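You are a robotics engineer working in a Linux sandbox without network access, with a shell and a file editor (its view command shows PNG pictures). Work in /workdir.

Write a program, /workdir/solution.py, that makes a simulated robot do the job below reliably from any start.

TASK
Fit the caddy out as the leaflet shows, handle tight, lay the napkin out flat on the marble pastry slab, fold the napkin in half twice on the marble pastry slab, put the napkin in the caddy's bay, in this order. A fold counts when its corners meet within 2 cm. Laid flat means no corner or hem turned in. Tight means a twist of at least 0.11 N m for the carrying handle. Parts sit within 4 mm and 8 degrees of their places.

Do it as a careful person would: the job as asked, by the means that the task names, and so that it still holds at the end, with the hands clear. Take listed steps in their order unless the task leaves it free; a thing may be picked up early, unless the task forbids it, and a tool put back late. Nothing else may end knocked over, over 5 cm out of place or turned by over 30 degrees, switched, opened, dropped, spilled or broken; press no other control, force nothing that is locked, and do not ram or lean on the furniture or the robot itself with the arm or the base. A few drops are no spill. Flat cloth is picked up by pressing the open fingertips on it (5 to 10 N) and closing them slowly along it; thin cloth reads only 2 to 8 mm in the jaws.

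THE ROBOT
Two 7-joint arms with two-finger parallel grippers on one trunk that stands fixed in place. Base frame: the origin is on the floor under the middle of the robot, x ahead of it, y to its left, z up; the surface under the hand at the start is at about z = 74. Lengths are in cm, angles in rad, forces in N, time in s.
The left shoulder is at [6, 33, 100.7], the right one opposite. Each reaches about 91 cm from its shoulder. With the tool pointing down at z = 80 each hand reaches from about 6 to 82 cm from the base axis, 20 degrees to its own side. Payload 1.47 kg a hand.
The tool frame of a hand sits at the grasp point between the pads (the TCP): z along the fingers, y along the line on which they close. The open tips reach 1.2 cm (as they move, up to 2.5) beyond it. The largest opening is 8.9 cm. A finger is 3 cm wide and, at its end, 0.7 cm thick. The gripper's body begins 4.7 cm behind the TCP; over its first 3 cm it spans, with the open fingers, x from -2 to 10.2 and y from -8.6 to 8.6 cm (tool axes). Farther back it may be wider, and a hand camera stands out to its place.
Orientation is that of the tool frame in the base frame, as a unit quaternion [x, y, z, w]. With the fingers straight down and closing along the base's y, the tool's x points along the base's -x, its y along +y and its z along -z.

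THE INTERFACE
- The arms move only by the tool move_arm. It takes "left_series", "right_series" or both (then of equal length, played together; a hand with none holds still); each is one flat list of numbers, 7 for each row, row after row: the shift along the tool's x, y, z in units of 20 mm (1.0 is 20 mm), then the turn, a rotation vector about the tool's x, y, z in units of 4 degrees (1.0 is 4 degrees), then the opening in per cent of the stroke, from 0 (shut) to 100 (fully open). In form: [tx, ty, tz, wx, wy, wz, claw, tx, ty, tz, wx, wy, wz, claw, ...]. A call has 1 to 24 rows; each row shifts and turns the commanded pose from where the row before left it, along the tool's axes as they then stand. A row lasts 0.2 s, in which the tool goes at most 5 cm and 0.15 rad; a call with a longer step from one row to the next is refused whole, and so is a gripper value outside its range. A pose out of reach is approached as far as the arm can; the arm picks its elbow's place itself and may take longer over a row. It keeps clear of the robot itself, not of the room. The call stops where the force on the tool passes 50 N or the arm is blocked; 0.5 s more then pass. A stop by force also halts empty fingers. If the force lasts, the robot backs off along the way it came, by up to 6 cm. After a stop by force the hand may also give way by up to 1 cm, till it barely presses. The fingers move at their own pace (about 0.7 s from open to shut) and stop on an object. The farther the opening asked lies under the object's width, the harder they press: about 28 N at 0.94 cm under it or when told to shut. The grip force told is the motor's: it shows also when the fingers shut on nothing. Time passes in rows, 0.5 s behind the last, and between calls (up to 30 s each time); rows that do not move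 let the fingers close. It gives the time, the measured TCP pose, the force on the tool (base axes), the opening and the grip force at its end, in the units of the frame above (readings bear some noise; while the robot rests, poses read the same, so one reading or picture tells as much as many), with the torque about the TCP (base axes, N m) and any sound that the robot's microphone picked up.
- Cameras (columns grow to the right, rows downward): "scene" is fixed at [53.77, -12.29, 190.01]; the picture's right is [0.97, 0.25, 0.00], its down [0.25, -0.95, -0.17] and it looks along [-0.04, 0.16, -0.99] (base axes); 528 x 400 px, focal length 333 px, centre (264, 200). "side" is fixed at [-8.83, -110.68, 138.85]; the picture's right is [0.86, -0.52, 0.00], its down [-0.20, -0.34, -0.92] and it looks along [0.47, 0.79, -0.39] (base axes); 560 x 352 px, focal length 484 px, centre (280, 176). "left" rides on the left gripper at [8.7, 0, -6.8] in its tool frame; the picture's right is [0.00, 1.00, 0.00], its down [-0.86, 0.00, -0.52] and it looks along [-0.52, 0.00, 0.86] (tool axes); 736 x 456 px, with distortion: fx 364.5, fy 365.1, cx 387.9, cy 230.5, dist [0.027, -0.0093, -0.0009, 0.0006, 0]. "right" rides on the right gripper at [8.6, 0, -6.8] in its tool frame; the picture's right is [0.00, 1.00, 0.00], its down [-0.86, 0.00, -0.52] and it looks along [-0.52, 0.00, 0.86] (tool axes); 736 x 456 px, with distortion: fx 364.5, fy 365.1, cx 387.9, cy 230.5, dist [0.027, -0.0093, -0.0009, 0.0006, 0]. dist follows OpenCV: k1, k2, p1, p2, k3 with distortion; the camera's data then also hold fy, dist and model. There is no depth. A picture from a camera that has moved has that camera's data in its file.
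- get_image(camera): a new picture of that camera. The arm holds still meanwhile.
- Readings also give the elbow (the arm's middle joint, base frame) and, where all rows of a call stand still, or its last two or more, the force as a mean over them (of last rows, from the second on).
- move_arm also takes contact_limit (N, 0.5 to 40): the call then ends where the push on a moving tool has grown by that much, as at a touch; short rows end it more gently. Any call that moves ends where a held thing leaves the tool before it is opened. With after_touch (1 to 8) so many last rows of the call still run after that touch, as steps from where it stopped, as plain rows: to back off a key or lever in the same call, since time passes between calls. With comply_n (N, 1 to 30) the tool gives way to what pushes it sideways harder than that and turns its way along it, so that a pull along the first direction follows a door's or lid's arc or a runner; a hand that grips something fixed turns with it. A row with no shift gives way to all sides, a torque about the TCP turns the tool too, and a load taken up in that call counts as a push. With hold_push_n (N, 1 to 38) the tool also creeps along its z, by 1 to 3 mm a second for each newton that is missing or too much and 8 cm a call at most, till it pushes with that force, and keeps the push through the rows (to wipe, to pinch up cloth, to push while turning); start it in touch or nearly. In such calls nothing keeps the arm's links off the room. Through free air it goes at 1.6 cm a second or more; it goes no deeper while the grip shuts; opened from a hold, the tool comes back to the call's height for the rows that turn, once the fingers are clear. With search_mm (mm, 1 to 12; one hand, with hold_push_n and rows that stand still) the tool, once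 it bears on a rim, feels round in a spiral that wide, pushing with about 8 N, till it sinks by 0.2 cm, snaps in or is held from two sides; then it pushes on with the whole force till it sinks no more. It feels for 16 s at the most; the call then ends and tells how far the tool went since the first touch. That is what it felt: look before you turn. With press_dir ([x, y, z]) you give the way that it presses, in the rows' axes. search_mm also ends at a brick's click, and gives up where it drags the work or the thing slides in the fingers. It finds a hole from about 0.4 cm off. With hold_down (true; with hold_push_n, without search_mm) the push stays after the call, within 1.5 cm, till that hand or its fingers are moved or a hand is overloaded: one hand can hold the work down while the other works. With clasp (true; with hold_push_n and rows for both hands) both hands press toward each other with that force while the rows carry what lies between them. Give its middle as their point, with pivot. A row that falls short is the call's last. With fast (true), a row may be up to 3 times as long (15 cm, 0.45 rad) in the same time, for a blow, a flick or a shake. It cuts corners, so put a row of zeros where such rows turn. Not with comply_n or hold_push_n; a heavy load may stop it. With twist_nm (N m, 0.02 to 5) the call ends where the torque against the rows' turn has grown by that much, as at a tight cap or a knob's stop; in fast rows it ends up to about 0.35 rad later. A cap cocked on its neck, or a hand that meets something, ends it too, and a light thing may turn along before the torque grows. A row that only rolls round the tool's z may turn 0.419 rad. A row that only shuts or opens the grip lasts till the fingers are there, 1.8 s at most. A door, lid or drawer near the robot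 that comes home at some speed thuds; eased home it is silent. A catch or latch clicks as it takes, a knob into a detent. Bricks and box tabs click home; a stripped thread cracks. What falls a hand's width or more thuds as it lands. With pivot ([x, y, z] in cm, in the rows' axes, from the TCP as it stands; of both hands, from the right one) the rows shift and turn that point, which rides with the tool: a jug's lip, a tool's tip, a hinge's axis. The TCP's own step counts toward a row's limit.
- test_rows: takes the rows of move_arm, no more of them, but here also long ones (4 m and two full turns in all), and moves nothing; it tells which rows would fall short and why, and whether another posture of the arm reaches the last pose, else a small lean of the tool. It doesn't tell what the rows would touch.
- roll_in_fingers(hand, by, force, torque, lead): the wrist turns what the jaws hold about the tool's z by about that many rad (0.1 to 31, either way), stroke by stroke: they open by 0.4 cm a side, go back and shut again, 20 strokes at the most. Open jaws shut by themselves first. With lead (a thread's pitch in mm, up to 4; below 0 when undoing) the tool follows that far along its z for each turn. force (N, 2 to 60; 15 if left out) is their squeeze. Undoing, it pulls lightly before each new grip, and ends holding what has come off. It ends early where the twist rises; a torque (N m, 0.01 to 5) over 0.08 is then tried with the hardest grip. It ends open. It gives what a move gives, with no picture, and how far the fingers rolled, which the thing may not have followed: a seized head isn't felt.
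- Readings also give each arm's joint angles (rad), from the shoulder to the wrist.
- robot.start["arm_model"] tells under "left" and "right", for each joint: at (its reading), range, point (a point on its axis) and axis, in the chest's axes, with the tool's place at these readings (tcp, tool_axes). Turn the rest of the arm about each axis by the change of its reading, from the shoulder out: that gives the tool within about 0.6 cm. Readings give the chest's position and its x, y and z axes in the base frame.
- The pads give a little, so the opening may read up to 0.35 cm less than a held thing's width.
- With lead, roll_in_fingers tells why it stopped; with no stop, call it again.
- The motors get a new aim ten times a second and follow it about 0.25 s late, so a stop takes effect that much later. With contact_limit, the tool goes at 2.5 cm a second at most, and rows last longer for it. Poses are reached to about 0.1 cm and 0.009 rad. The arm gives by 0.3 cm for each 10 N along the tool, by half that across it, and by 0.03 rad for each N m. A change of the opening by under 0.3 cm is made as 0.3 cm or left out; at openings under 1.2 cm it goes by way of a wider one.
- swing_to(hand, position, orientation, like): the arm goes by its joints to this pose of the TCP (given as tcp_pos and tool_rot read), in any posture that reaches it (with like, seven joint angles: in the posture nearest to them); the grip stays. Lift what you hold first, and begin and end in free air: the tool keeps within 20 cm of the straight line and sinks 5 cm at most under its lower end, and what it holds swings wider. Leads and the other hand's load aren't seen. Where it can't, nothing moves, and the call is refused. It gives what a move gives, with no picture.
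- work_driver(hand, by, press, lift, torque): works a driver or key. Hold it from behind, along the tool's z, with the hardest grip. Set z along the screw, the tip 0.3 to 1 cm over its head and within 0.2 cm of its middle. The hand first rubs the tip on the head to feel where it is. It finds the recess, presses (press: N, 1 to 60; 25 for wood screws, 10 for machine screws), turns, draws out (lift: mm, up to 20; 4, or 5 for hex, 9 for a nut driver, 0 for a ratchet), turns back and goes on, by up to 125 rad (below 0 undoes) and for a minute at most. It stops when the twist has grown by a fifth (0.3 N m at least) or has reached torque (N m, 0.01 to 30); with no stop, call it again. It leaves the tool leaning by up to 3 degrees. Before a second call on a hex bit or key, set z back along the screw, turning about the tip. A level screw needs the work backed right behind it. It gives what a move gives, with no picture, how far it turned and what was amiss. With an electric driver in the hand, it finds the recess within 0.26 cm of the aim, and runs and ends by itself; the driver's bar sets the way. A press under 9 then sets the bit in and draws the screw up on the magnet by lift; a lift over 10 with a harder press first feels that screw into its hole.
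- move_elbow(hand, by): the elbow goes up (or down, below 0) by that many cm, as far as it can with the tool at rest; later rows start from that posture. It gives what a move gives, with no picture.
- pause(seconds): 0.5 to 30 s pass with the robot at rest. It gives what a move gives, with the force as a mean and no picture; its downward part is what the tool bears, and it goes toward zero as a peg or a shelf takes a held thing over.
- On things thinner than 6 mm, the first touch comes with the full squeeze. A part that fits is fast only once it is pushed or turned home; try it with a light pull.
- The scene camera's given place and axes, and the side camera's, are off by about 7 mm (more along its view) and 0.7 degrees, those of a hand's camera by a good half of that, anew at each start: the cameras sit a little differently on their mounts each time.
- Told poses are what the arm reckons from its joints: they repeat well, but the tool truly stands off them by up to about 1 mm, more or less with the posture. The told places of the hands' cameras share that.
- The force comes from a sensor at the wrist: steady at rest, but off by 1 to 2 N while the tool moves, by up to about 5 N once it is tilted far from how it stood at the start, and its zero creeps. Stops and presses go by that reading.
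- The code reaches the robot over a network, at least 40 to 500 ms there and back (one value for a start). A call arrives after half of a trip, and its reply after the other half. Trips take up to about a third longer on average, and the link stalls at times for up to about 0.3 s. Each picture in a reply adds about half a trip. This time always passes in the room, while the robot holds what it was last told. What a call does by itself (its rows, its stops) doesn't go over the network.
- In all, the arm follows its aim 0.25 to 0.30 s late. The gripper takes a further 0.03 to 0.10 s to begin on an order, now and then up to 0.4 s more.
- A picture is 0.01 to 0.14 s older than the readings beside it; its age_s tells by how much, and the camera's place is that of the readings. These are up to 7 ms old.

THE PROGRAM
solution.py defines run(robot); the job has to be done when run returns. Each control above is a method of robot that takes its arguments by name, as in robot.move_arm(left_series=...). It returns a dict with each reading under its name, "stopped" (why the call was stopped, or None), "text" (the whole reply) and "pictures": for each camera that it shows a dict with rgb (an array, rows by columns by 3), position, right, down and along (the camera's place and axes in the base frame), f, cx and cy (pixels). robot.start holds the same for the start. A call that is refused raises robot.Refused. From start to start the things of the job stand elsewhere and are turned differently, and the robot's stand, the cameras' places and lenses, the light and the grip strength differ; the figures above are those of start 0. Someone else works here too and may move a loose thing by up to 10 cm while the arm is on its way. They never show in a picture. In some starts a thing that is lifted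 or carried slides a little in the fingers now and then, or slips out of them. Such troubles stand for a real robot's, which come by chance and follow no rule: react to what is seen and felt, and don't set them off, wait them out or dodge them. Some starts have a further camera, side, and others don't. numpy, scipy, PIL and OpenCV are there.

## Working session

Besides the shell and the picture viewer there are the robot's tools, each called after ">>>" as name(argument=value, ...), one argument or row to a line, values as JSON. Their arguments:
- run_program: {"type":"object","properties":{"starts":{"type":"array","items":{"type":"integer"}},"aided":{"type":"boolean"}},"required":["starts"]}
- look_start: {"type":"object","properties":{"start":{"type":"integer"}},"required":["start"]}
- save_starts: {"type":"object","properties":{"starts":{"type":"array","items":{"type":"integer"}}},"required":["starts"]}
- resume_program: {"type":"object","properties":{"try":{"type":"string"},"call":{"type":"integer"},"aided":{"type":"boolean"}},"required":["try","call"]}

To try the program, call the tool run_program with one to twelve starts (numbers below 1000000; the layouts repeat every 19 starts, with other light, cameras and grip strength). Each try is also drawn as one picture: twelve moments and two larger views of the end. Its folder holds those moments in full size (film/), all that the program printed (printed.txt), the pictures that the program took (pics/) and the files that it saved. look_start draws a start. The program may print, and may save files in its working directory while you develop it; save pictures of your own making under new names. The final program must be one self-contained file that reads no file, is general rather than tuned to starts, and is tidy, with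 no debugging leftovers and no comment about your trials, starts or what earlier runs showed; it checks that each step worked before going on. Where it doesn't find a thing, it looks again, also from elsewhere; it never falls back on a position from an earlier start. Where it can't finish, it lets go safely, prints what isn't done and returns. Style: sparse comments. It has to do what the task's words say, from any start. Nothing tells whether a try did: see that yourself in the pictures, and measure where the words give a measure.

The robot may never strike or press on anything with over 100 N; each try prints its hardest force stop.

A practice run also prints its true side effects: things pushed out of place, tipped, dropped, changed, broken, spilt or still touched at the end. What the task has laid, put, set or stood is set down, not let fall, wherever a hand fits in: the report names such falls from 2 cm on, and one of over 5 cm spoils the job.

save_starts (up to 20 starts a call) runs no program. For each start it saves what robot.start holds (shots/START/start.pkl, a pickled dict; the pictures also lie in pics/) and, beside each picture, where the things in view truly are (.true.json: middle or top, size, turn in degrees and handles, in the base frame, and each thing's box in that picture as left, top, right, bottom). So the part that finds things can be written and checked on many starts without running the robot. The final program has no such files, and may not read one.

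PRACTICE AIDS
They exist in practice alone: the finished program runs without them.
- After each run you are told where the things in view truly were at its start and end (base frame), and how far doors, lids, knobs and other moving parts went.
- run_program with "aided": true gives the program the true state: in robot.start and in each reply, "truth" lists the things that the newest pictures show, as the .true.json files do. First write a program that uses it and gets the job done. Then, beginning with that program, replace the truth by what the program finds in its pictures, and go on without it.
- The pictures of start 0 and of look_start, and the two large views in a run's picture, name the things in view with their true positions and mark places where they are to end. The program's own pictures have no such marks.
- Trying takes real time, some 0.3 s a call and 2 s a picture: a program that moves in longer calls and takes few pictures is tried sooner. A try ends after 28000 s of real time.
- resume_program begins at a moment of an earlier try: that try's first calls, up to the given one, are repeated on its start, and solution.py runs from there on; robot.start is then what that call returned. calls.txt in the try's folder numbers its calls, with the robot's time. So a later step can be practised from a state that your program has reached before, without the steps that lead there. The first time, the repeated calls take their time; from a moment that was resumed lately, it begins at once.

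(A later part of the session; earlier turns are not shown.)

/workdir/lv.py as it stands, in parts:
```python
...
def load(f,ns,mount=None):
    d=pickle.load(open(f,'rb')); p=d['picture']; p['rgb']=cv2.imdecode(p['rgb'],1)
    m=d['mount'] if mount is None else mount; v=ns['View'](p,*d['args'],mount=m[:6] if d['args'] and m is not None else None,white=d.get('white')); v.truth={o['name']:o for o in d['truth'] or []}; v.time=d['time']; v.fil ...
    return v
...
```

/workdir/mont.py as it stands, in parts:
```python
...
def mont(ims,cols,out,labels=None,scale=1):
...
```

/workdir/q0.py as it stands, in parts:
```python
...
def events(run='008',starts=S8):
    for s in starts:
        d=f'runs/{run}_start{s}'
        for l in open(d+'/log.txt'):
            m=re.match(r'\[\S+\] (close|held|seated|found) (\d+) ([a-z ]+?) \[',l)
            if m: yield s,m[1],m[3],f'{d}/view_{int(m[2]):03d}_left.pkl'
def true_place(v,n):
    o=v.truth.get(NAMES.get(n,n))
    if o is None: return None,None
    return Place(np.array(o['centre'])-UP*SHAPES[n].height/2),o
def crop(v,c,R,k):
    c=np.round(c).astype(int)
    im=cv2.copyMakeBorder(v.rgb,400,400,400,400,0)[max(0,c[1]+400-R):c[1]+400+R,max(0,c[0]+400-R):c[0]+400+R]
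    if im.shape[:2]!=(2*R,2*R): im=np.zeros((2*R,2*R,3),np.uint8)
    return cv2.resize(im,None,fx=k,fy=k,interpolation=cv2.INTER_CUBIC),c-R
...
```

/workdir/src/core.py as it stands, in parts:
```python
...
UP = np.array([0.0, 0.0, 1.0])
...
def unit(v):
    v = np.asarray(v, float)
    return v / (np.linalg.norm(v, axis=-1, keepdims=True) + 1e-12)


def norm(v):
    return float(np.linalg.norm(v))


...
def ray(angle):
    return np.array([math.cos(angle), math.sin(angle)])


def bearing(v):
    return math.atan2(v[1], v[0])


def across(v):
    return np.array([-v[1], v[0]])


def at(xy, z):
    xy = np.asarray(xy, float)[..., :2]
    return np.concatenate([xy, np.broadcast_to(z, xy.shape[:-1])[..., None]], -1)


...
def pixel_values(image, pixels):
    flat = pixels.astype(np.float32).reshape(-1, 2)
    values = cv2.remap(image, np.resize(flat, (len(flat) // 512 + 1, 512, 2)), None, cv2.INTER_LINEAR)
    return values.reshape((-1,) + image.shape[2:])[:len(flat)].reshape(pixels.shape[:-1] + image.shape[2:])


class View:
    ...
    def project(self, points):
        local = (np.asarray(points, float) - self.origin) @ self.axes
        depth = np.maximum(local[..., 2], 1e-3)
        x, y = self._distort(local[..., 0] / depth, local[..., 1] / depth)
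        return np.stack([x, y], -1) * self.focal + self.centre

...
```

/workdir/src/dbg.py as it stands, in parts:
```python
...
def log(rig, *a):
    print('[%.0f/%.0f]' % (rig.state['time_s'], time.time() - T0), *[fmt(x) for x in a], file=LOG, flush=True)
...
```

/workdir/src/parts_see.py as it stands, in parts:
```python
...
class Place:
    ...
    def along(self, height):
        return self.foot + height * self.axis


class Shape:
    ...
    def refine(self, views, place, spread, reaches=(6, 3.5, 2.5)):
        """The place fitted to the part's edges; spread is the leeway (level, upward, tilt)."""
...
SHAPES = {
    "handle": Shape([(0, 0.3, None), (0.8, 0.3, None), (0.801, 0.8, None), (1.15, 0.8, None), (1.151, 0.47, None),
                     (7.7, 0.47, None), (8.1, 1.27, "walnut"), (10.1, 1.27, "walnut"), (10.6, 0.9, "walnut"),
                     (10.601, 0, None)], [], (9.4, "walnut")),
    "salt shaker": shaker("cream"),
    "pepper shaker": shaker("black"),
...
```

View /workdir/v/a.png

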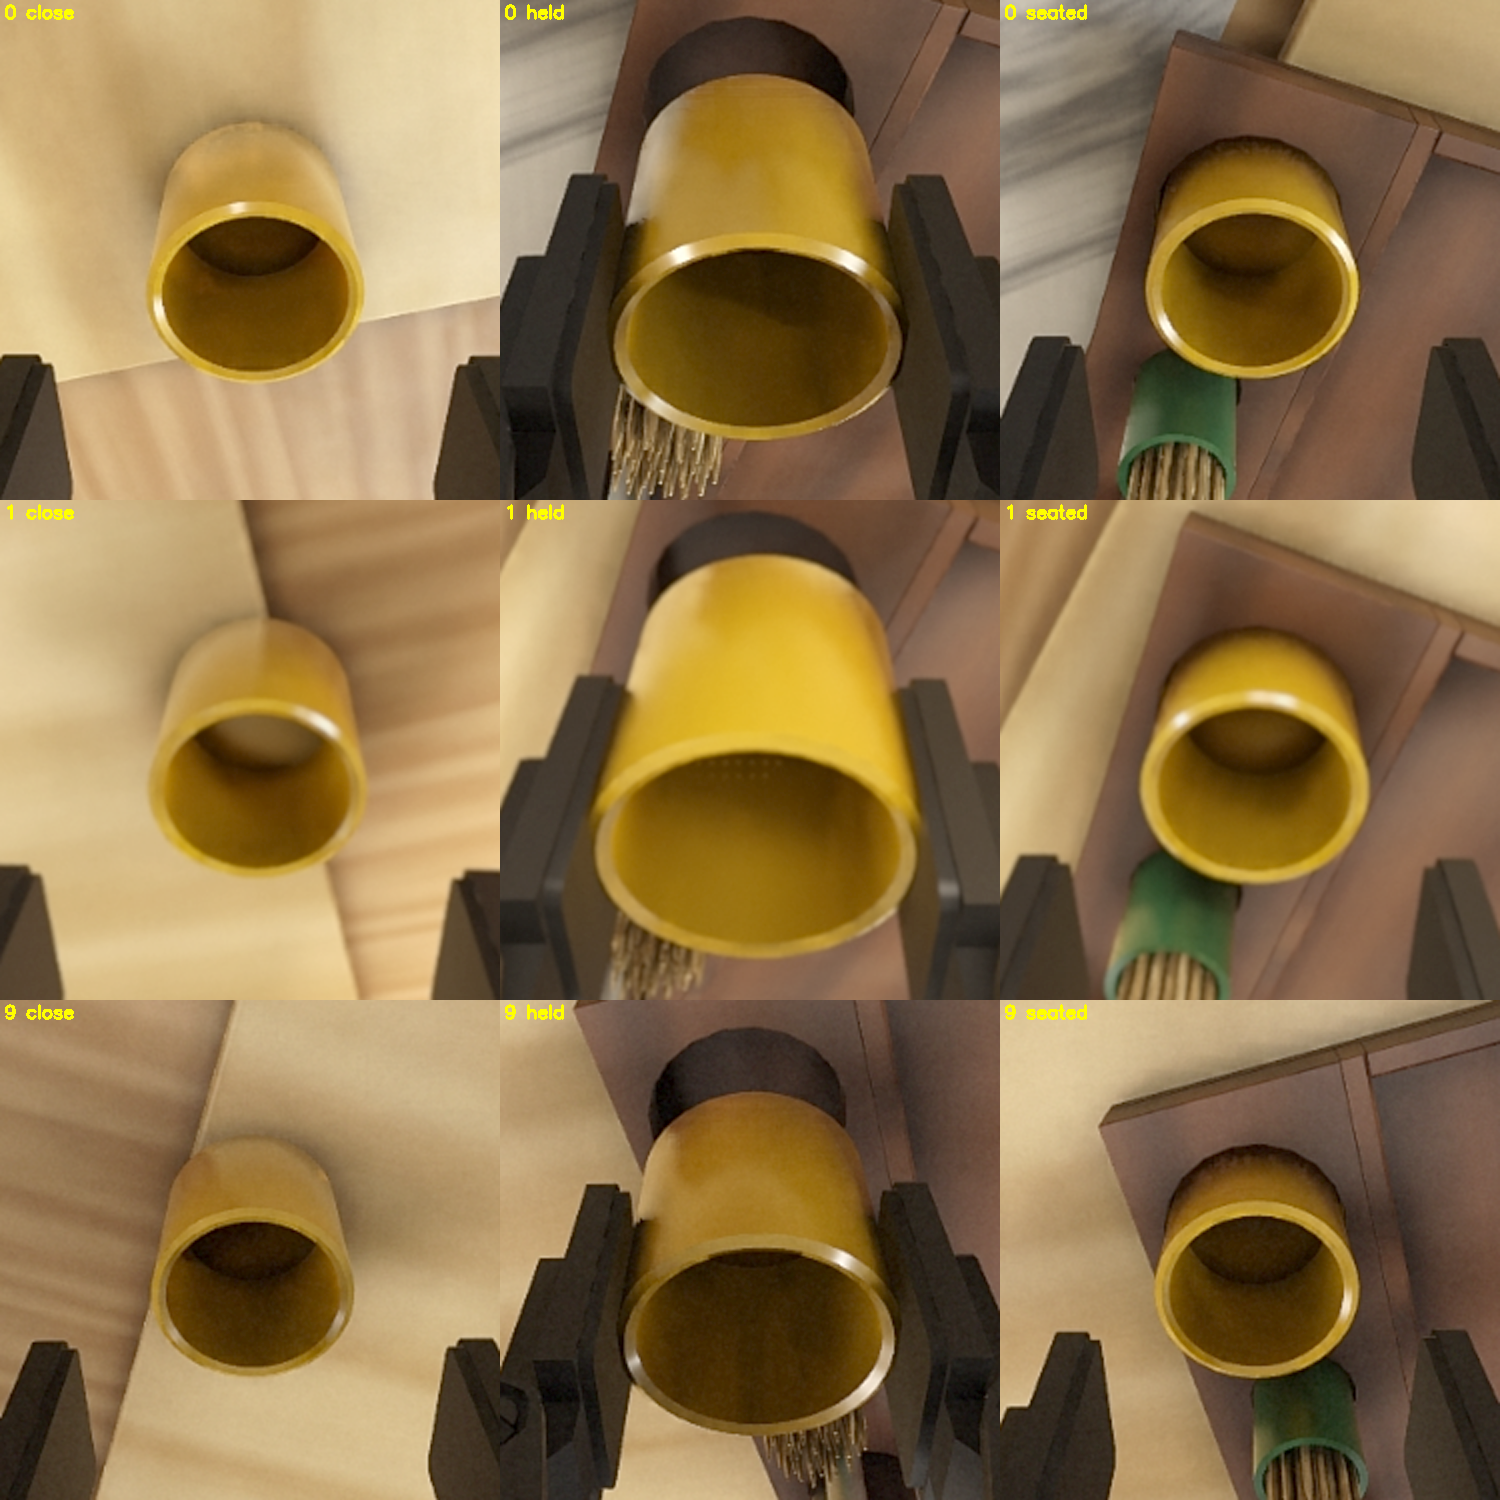

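```bash
cd /workdir && cat > q2.py <<'E'
from q0 import *
n=sys.argv[1]; sh=SHAPES[n]
Z=np.arange(-0.5,sh.height+0.5,0.02); R=np.arange(0.1,sh.radius+0.4,0.0125); acc={}; errs={}
for s,kind,name,f in events():
    if name!=n or kind=='found' or s==15: continue
    v=load(f,ns); p,o=true_place(v,n)
    if o is None or o['tilt']>1: continue
    q=sh.refine([v],p,(0.2,0.2,0.002),(8,5,3))
    d=v.origin-p.foot; w=unit(at(d,0)); e=q.foot-p.foot
    errs.setdefault(kind,[]).append((e@w,e@np.cross(UP,w),e[2],*q.info))
    t=np.log(v.soft); gx=cv2.Sobel(t,-1,1,0)/8; gy=cv2.Sobel(t,-1,0,1)/8
    for half,angs in (('far',np.linspace(2.5,3.78,9)),('side',np.r_[np.linspace(1.2,1.9,5),-np.linspace(1.2,1.9,5)]),('near',np.linspace(-0.7,0.7,9))):
        for a in angs+bearing(d):
            P=q.foot+Z[:,None,None]*UP+R[None,:,None]*at(ray(a),0); px=v.project(P); nn=unit(v.project(P+0.01*at(across(ray(a)),0))-px)
            g=np.linalg.norm(pixel_values(gx,px)*nn[...,1:]-pixel_values(gy,px)*nn[...,:1],axis=-1); w=pixel_values(v.clear,px)>0.99
            A=acc.setdefault(half,np.zeros((2,)+g.shape)); A[0]+=np.tanh(g/0.2)*w; A[1]+=w
for k,e in errs.items(): print(n,k,len(e),np.mean(e,0).round(2),np.std(e,0).round(2))
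M=[A[0]/(A[1]+5) for A in acc.values()]
m=np.prod(M,0)**(1/3); pk=np.argwhere((m==ndimage.maximum_filter(m,(11,9)))&(m>0.2)); print([(round(Z[i],2).item(),round(R[j],2).item(),round(m[i,j],2).item()) for i,j in pk])
k=int(900/len(Z)*100)/100
ims=[]
for mm in M+[m]:
    im=cv2.applyColorMap(cv2.resize((mm[::-1]*280).clip(0,255).astype(np.uint8),None,fx=k*0.625,fy=k),cv2.COLORMAP_INFERNO)
    for z,r in list(sh.profile)+sh.rims: cv2.circle(im,(int((r-R[0])/0.0125*k*0.625),int((Z[-1]-z)/0.02*k)),2,(255,255,0),-1)
    ims.append(im)
mont(ims,4,'v/a.png')
E
python3 q2.py "mustard pot"
```

```text
mustard pot close 8 [ 0.08 -0.05  0.05  0.73  0.74] [0.04 0.11 0.04 0.09 0.09]
mustard pot held 8 [ 0.06 -0.04  0.02  0.77  0.57] [0.12 0.07 0.09 0.08 0.11]
mustard pot seated 9 [ 0.07 -0.05  0.04  0.58  0.41] [0.03 0.07 0.06 0.08 0.05]
[(-0.5, 0.92, 0.22), (-0.5, 1.04, 0.22), (-0.36, 0.1, 0.3), (-0.22, 2.0, 0.43), (0.02, 2.16, 0.54), (0.28, 1.99, 0.47), (0.58, 0.1, 0.45), (0.78, 1.95, 0.4), (0.96, 0.65, 0.32), (1.06, 1.26, 0.34), (1.14, 2.24, 0.38), (1.16, 0.42, 0.32), (1.26, 1.41, 0.34), (1.28, 2.2, 0.37), (1.38, 1.57, 0.33), (1.42, 0.95, 0.41), (1.46, 2.05, 0.34), (1.52, 2.2, 0.37), (1.6, 2.58, 0.27), (1.68, 0.71, 0.38), (1.74, 1.1, 0.41), (1.78, 2.58, 0.28), (1.94, 0.24, 0.27), (1.98, 2.21, 0.35), (1.98, 2.58, 0.28), (2.04, 0.4, 0.29), (2.04, 1.24, 0.39), (2.06, 1.9, 0.3), (2.16, 0.87, 0.42), (2.16, 2.58, 0.29), (2.22, 0.5, 0.3), (2.24, 0.19, 0.33), (2.3, 2.21, 0.34), (2.38, 2.58, 0.29), (2.4, 1.0, 0.41), (2.44, 0.3, 0.32), (2.46, 0.41, 0.31), (2.46, 2.21, 0.34), (2.62, 2.58, 0.3), (2.66, 0.52, 0.35), (2.68, 2.22, 0.33), (2.78, 1.16, 0.37), (2.82, 1.6, 0.34), (2.86, 0.14, 0.27), (2.86, 0.67, 0.33), (2.94, 1.26, 0.38), (3.04, 1.69, 0.35), (3.12, 0.21, 0.31), (3.16, 1.39, 0.37), (3.36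, 1.2, 0.28), (3.38, 0.1, 0.33), (3.6, 0.1, 0.31), (3.68, 2.54, 0.36), (3.74, 0.19, 0.29), (3.84, 0.69, 0.23), (3.92, 1.01, 0.21), (3.92, 1.07, 0.21), (3.96, 1.15, 0.2), (3.98, 2.1, 0.66), (4.02, 0.79, 0.22), (4.06, 0.51, 0.23), (4.16, 0.81, 0.22), (4.16, 1.87, 0.94), (4.18, 0.64, 0.22), (4.18, 2.17, 0.77), (4.22, 1.01, 0.22), (4.26, 1.11, 0.21), (4.3, 0.74, 0.22), (4.34, 0.97, 0.22), (4.36, 0.11, 0.21), (4.36, 0.8, 0.22), (4.36, 2.0, 0.73), (4.46, 0.64, 0.22), (4.52, 1.02, 0.23), (4.62, 1.29, 0.31), (4.66, 0.74, 0.22)]
```

View /workdir/v/a.png

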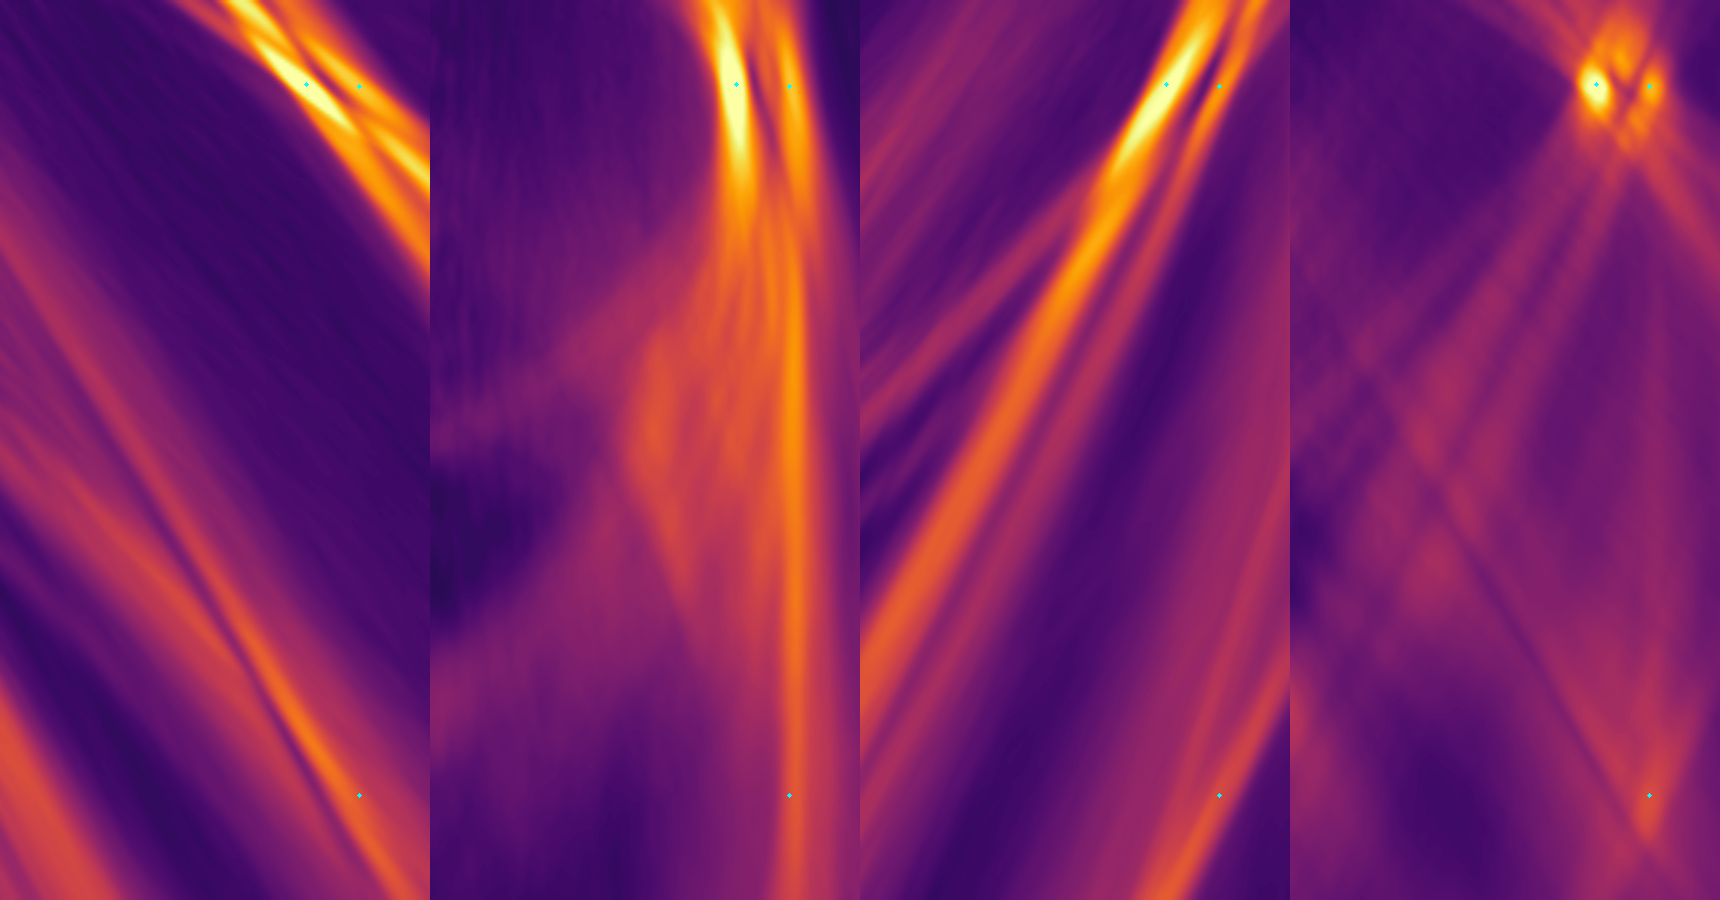

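```bash
cd /workdir && cat > q1.py <<'E'
from q0 import *
ims=[]; lab=[]
for n in sys.argv[1:]:
  for s,kind,name,f in events(starts=[0,9]):
    if name==n and kind!='found':
        v=load(f,ns); p,o=true_place(v,n); sh=SHAPES[n]
        im,off=crop(v,v.project(p.along(sh.height*0.6)),140,1)
        im=(255*(im/255.)**0.7).astype(np.uint8)
        ims.append(im[...,::-1]); lab.append(f'{s} {kind}')
        if s==0 and kind=='close': print(o)
mont(ims,6,'v/a.png',lab)
E
python3 q1.py lid "toothpick holder" "salt shaker" "pepper shaker" handle
```

```text
{'name': 'mustard pot lid', 'centre': [48.0, 36.5, 76.3], 'size': [4.4, 4.4, 2.7], 'yaw': -90.0, 'tilt': 0, 'foot_top_z': [75.0, 77.7]}
{'name': 'toothpick holder', 'centre': [54.3, 36.6, 78.1], 'size': [2.8, 2.8, 6.2], 'yaw': -55.0, 'tilt': 0, 'foot_top_z': [75.0, 81.2]}
{'name': 'salt shaker', 'centre': [47.1, 45.4, 78.3], 'size': [3.4, 3.4, 6.6], 'yaw': 26.0, 'tilt': 0, 'foot_top_z': [75.0, 81.6]}
{'name': 'pepper shaker', 'centre': [29.7, 27.0, 78.3], 'size': [3.4, 3.4, 6.6], 'yaw': -6.0, 'tilt': 0, 'foot_top_z': [75.0, 81.6]}
{'name': 'carrying handle', 'centre': [54.0, 42.7, 81.1], 'size': [2.6, 2.6, 10.6], 'yaw': -90.0, 'tilt': 0, 'foot_top_z': [75.8, 86.4]}
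```

View /workdir/v/a.png

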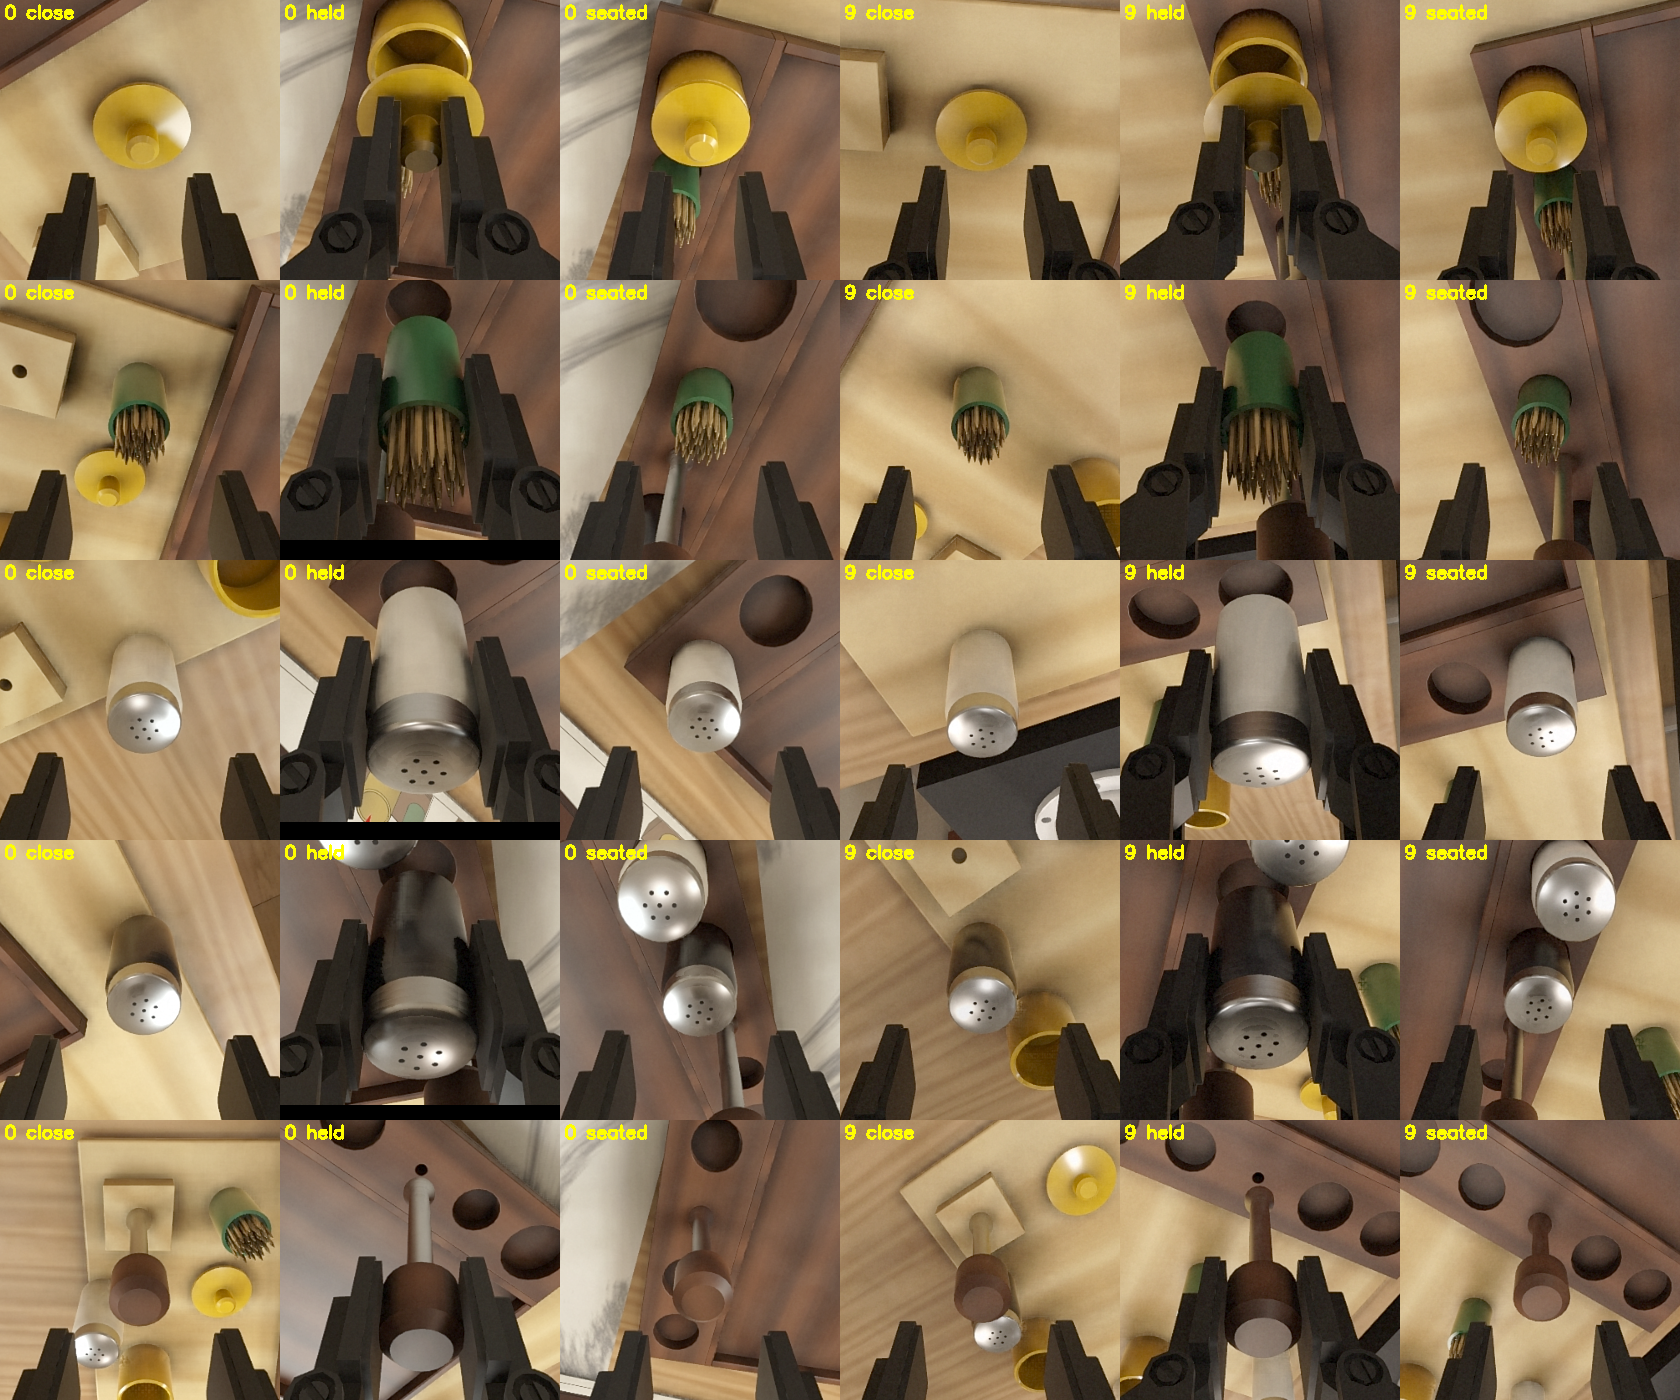

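```bash
cd /workdir && sed -i 's/&(m>0.2))/\&(m>0.5))/; s#^mont(ims,4,.v/a.png.)#mont(ims,4,"v/z_"+n[:3]+".png")#' q2.py && for n in lid "toothpick holder" "pepper shaker" "salt shaker" handle; do python3 q2.py "$n"; done; python3 - <<'E'
import cv2,numpy as np
a=[cv2.imread(f'/workdir/v/z_{n}.png') for n in ('too','pep','han')]
l=cv2.imread('/workdir/v/z_lid.png'); print(l.shape,[x.shape for x in a])
h=min(x.shape[0] for x in a); top=np.hstack([x[:h] for x in a]); l=cv2.resize(l,(top.shape[1],int(l.shape[0]*top.shape[1]/l.shape[1])))
im=np.vstack([top,l]); k=1700/im.shape[1]; cv2.imwrite('/workdir/v/a.png',cv2.resize(im,None,fx=k,fy=k,interpolation=cv2.INTER_AREA))
E
```

```text
lid close 9 [-0.03 -0.03  0.02  0.85  0.8 ] [0.1  0.09 0.07 0.04 0.1 ]
lid held 9 [ 0.07 -0.03  0.02  0.68  0.37] [0.05 0.06 0.09 0.08 0.13]
lid seated 8 [-0.07 -0.04 -0.02  0.8   0.8 ] [0.09 0.09 0.08 0.06 0.1 ]
[(0.38, 0.59, 0.55), (0.72, 0.41, 0.51), (0.72, 2.24, 0.75), (0.92, 0.67, 0.52), (1.1, 0.57, 0.58), (1.22, 0.1, 0.5), (1.48, 0.22, 0.55), (2.42, 0.71, 0.63), (2.64, 0.51, 0.53)]
toothpick holder close 18 [ 0.03 -0.01 -0.14  0.69  0.49] [0.08 0.07 0.03 0.07 0.12]
toothpick holder held 10 [ 0.05 -0.03 -0.02  0.66  0.29] [0.1  0.05 0.13 0.08 0.09]
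toothpick holder seated 10 [ 0.01 -0.04  0.01  0.6   0.32] [0.06 0.06 0.06 0.08 0.07]
[(0.18, 1.41, 0.53), (2.48, 0.11, 0.58), (2.72, 0.27, 0.61), (2.88, 0.35, 0.61), (3.02, 0.66, 0.53), (3.1, 0.11, 0.64), (3.12, 0.36, 0.59), (3.28, 0.1, 0.62), (3.34, 0.35, 0.61), (3.4, 0.19, 0.63), (3.48, 0.3, 0.61), (3.84, 0.64, 0.64), (3.86, 0.41, 0.61), (3.9, 0.86, 0.67), (3.96, 1.11, 0.61), (4.04, 0.65, 0.64), (4.16, 0.99, 0.69), (4.3, 0.12, 0.57), (4.5, 1.15, 0.7), (4.56, 0.97, 0.65), (4.6, 0.49, 0.57), (4.6, 1.39, 0.68), (4.84, 1.32, 0.69), (4.86, 0.6, 0.57), (5.02, 0.26, 0.6), (5.02, 1.21, 0.65), (5.14, 0.14, 0.61), (5.3, 0.26, 0.61), (5.46, 0.55, 0.62), (5.46, 1.07, 0.61), (5.52, 0.19, 0.6), (5.58, 0.37, 0.63), (5.6, 0.1, 0.59), (5.7, 0.64, 0.61), (5.88, 0.24, 0.59), (5.88, 0.76, 0.63), (5.96, 0.62, 0.63), (6.02, 0.46, 0.63), (6.08, 0.87, 0.61), (6.2, 0.1, 0.6), (6.24, 0.32, 0.61), (6.32, 0.46, 0.62), (6.34, 0.14, 0.61), (6.48, 0.6, 0.57), (6.5, 0.26, 0.63), (6.68, 0.11, 0.59)]
pepper shaker close 10 [ 0.01 -0.04 -0.02  0.78  0.72] [0.1  0.08 0.04 0.04 0.12]
pepper shaker held 10 [0.08 0.03 0.04 0.79 0.25] [0.1  0.12 0.09 0.08 0.08]
pepper shaker seated 10 [0.11 0.02 0.12 0.71 0.31] [0.12 0.13 0.06 0.03 0.06]
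[(5.26, 1.5, 0.53), (6.22, 1.5, 0.81), (6.54, 0.1, 0.78)]
salt shaker close 11 [ 0.09 -0.03  0.07  0.88  0.85] [0.08 0.09 0.04 0.02 0.09]
salt shaker held 11 [0.09 0.03 0.05 0.82 0.44] [0.09 0.07 0.07 0.05 0.18]
salt shaker seated 11 [ 0.1  -0.02  0.07  0.78  0.67] [0.08 0.07 0.06 0.05 0.05]
[(5.3, 1.51, 0.51), (6.22, 1.5, 0.73), (6.54, 0.1, 0.84)]
handle close 16 [0.05 0.05 0.15 0.94 0.78] [0.04 0.1  0.06 0.04 0.03]
handle held 11 [-0.04  0.01 -0.07  0.75  0.59] [0.07 0.05 0.09 0.13 0.12]
handle seated 11 [ 0.07 -0.01  0.1   0.87  0.58] [0.08 0.08 0.07 0.1  0.23]
[(10.14, 1.29, 0.63), (10.58, 0.9, 0.61)]
(899, 2432, 3) [(900, 836, 3), (897, 940, 3), (895, 484, 3)]
```

View /workdir/v/a.png

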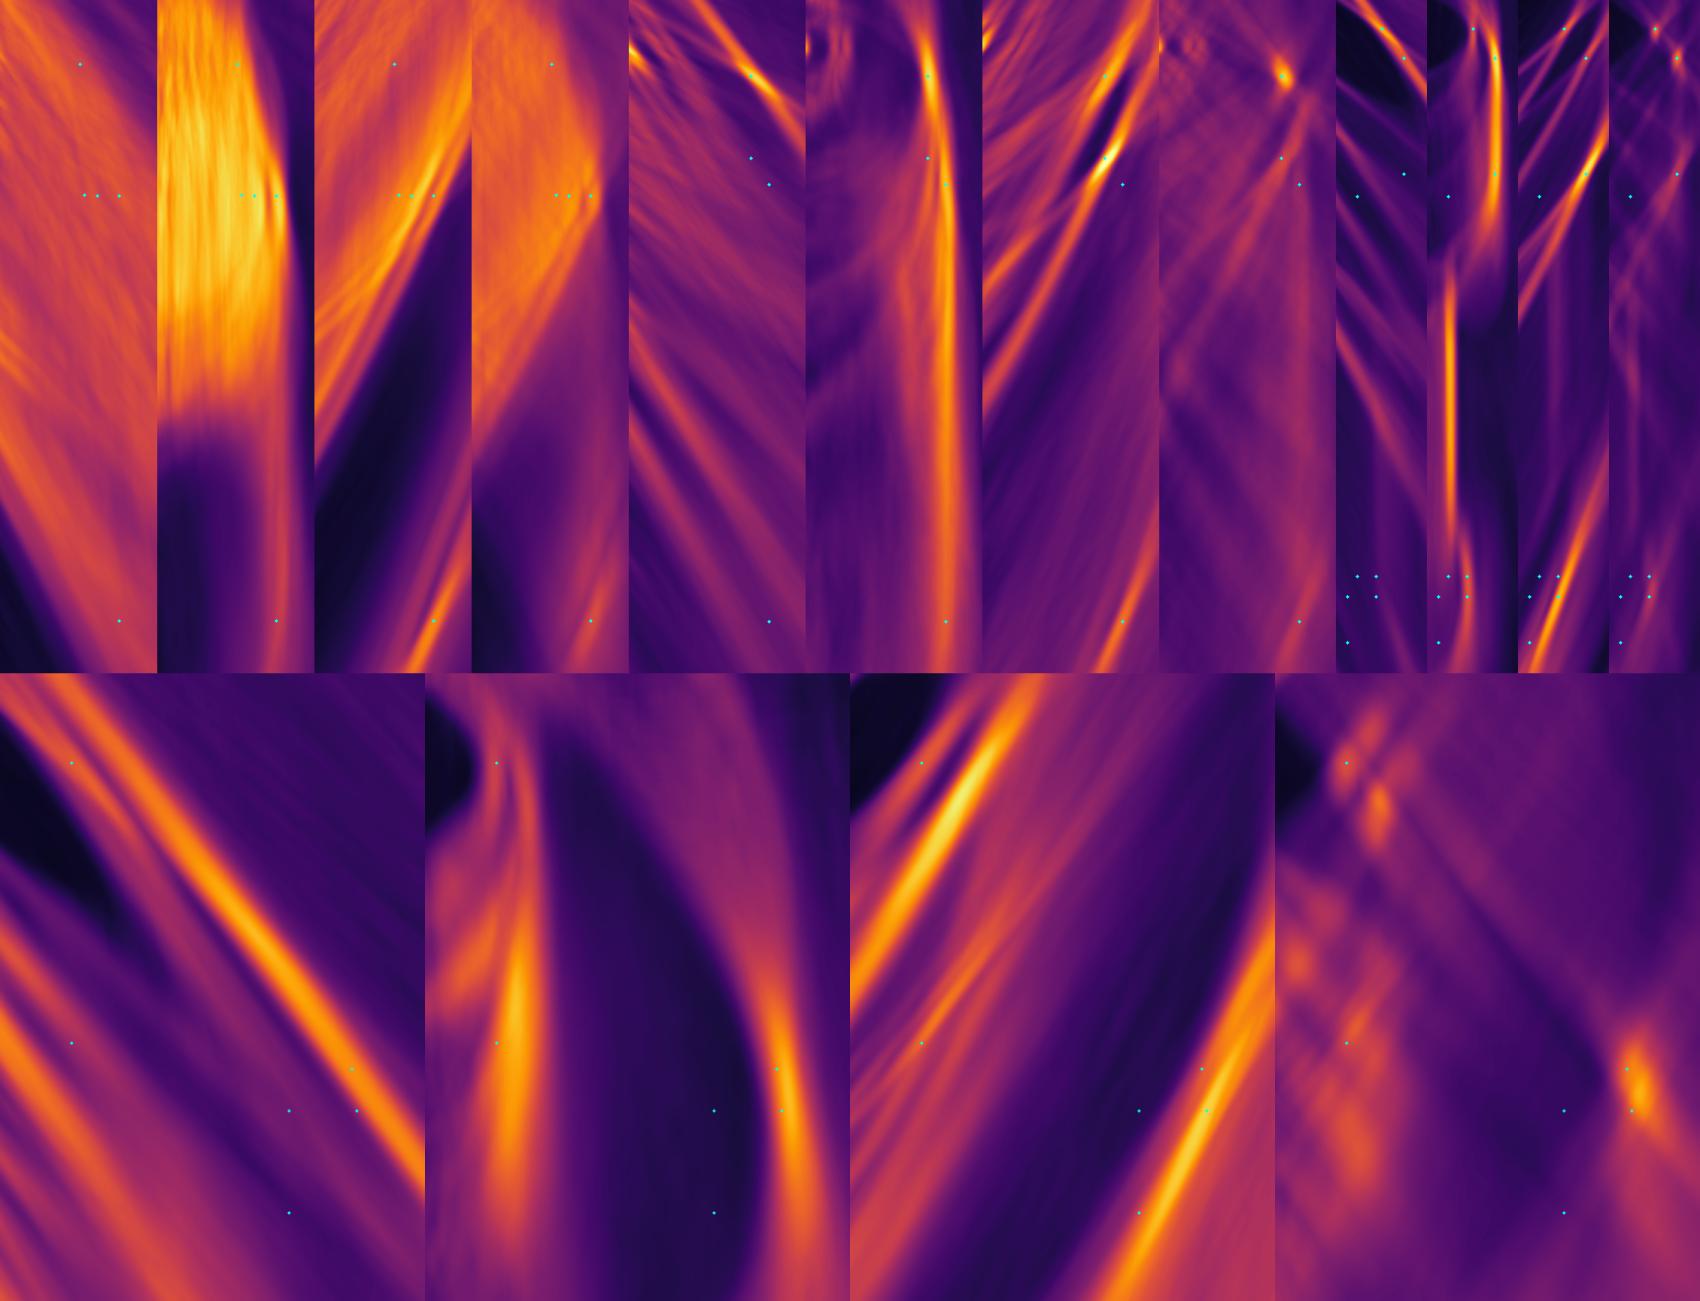

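```bash
cd /workdir && cat > q3.py <<'E'
import sys,glob,pickle,numpy as np
for d in sorted(glob.glob('runs/%s_start*'%sys.argv[1])):
    last={}; out=[]
    for f in sorted(glob.glob(d+'/view_*.pkl')):
        v=pickle.load(open(f,'rb'))
        for o in v['truth'] or []:
            if 'centre' not in o or 'napkin' in o['name']: continue
            c=np.array(o['centre']); n=o['name']
            if n in last:
                p=last[n]; tcp=v['args'][1][0] if v['args'] else np.zeros(3)
                if np.linalg.norm((c-p)[:2])>0.35 and np.linalg.norm((c-tcp)[:2])>3: out.append((f[-13:-9],n,(c-p).round(1).tolist()))
            last[n]=c
    print(d,out[:8])
E
python3 q3.py 008; grep -h lowered runs/008*/log.txt | awk '{printf "%s ", $3} NR%6==0{print ""}' | head -0; for s in 0 1 2 4 6 7 9 10 14 16 18; do echo $s $(grep lowered runs/008_start$s/log.txt | awk '{print $3}'); done
```

```text
runs/008_start0 []
runs/008_start1 [('_015', 'table caddy', [-0.6, 0.4, 0.0])]
runs/008_start10 []
runs/008_start14 [('_047', 'table caddy', [-0.6, -0.3, 0.0]), ('_047', 'salt shaker', [-0.7, -0.4, 0.0]), ('_047', 'pepper shaker', [-0.8, -0.4, 0.0]), ('_047', 'toothpick holder', [-0.7, -0.3, 0.0]), ('_047', 'carrying handle', [-0.7, -0.4, 0.0])]
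runs/008_start15 [('_015', 'table caddy', [-1.3, 0.4, 0.0]), ('_018', 'salt shaker', [-24.4, -2.1, -76.2]), ('_021', 'pepper shaker', [-29.3, 10.0, -76.2])]
runs/008_start16 [('_027', 'table caddy', [-0.4, 0.2, 0.0]), ('_027', 'toothpick holder', [-0.4, 0.0, 0.0])]
runs/008_start18 [('_033', 'mustard pot', [-829.6, 1047.4, -6105.0])]
runs/008_start2 [('_028', 'salt shaker', [0.0, 0.5, 0.0]), ('_028', 'pepper shaker', [0.0, 0.5, 0.0]), ('_028', 'toothpick holder', [0.2, 0.5, 0.0]), ('_028', 'mustard pot', [0.2, 0.5, 0.0]), ('_028', 'carrying handle', [0.1, 0.5, 0.0])]
runs/008_start4 [('_055', 'table caddy', [-0.5, -0.2, 0.0]), ('_055', 'salt shaker', [-0.5, -0.2, 0.0]), ('_055', 'pepper shaker', [-0.5, -0.2, 0.0]), ('_055', 'toothpick holder', [-0.4, -0.2, 0.0]), ('_055', 'carrying handle', [-0.5, -0.2, 0.0])]
runs/008_start6 []
runs/008_start7 [('_027', 'table caddy', [-0.8, 0.1, 0.0]), ('_027', 'salt shaker', [-0.4, -0.3, 0.0]), ('_027', 'pepper shaker', [-0.5, -0.2, 0.0]), ('_027', 'toothpick holder', [-0.8, -0.3, 0.0]), ('_027', 'carrying handle', [-0.6, -0.2, 0.0])]
runs/008_start9 []
0 0.33 0.12 0.26 -0.07 1.7 0.11
1 0.68 0.19 0.25 0.11 1.7 0.19
2 0.33 0.22 1.31 0.03 0.77 0.8
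4 0.23 0.15 0.14 0.1 1.65 0.08
6 0.38 0.16
7 0.39 0.1 0.3 0.07 1.67 0.6
9 0.4 0.24 0.34 0.02 0.64 0.24
10 0.47 0.15 1.33 0.16 1.34 0.2
14 0.49 0.25 1.29 0.13 1.08 0.76
16 0.4 0.11 0.18 1.4 1.74 0.75
18 0.3 0.07 0.01 0.02
```

```bash
cd /workdir && cat > q4.py <<'E'
from q0 import *
ims=[]; lab=[]
for s,n,idx in ((6,'pepper shaker',(10,11,12,19,20,21)),(18,'mustard pot',(10,11,12,23,24,29)),(7,'mustard pot',(10,11,12,25,26,27))):
    for i in idx:
        v=load(f'runs/008_start{s}/view_{i:03d}_left.pkl',ns); p,o=true_place(v,n)
        if o is None: ims.append(np.zeros((280,280,3),np.uint8)); lab.append('-'); continue
        R=int(np.clip(365*6/norm(v.origin-o['centre']),35,140)); im,off=crop(v,v.project(np.array(o['centre'])),R,280/(2*R))
        ims.append(cv2.resize(im[...,::-1],(280,280))); lab.append(f'{s} {i}')
    print(o)
mont(ims,6,'v/a.png',lab)
E
python3 q4.py
```

```text
{'name': 'pepper shaker', 'centre': [26.6, 52.4, 75.7], 'size': [3.4, 3.4, 6.6], 'yaw': -176.0, 'tilt': 90, 'foot_top_z': [73.7, 77.6]}
{'name': 'mustard pot', 'centre': [64.6, 35.9, 76.8], 'size': [4.4, 4.4, 4.2], 'yaw': 47.0, 'tilt': 28, 'foot_top_z': [73.5, 80.1]}
{'name': 'mustard pot', 'centre': [58.5, 6.0, 77.7], 'size': [4.4, 4.4, 4.2], 'yaw': -123.0, 'tilt': 0, 'foot_top_z': [75.6, 79.8]}
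```

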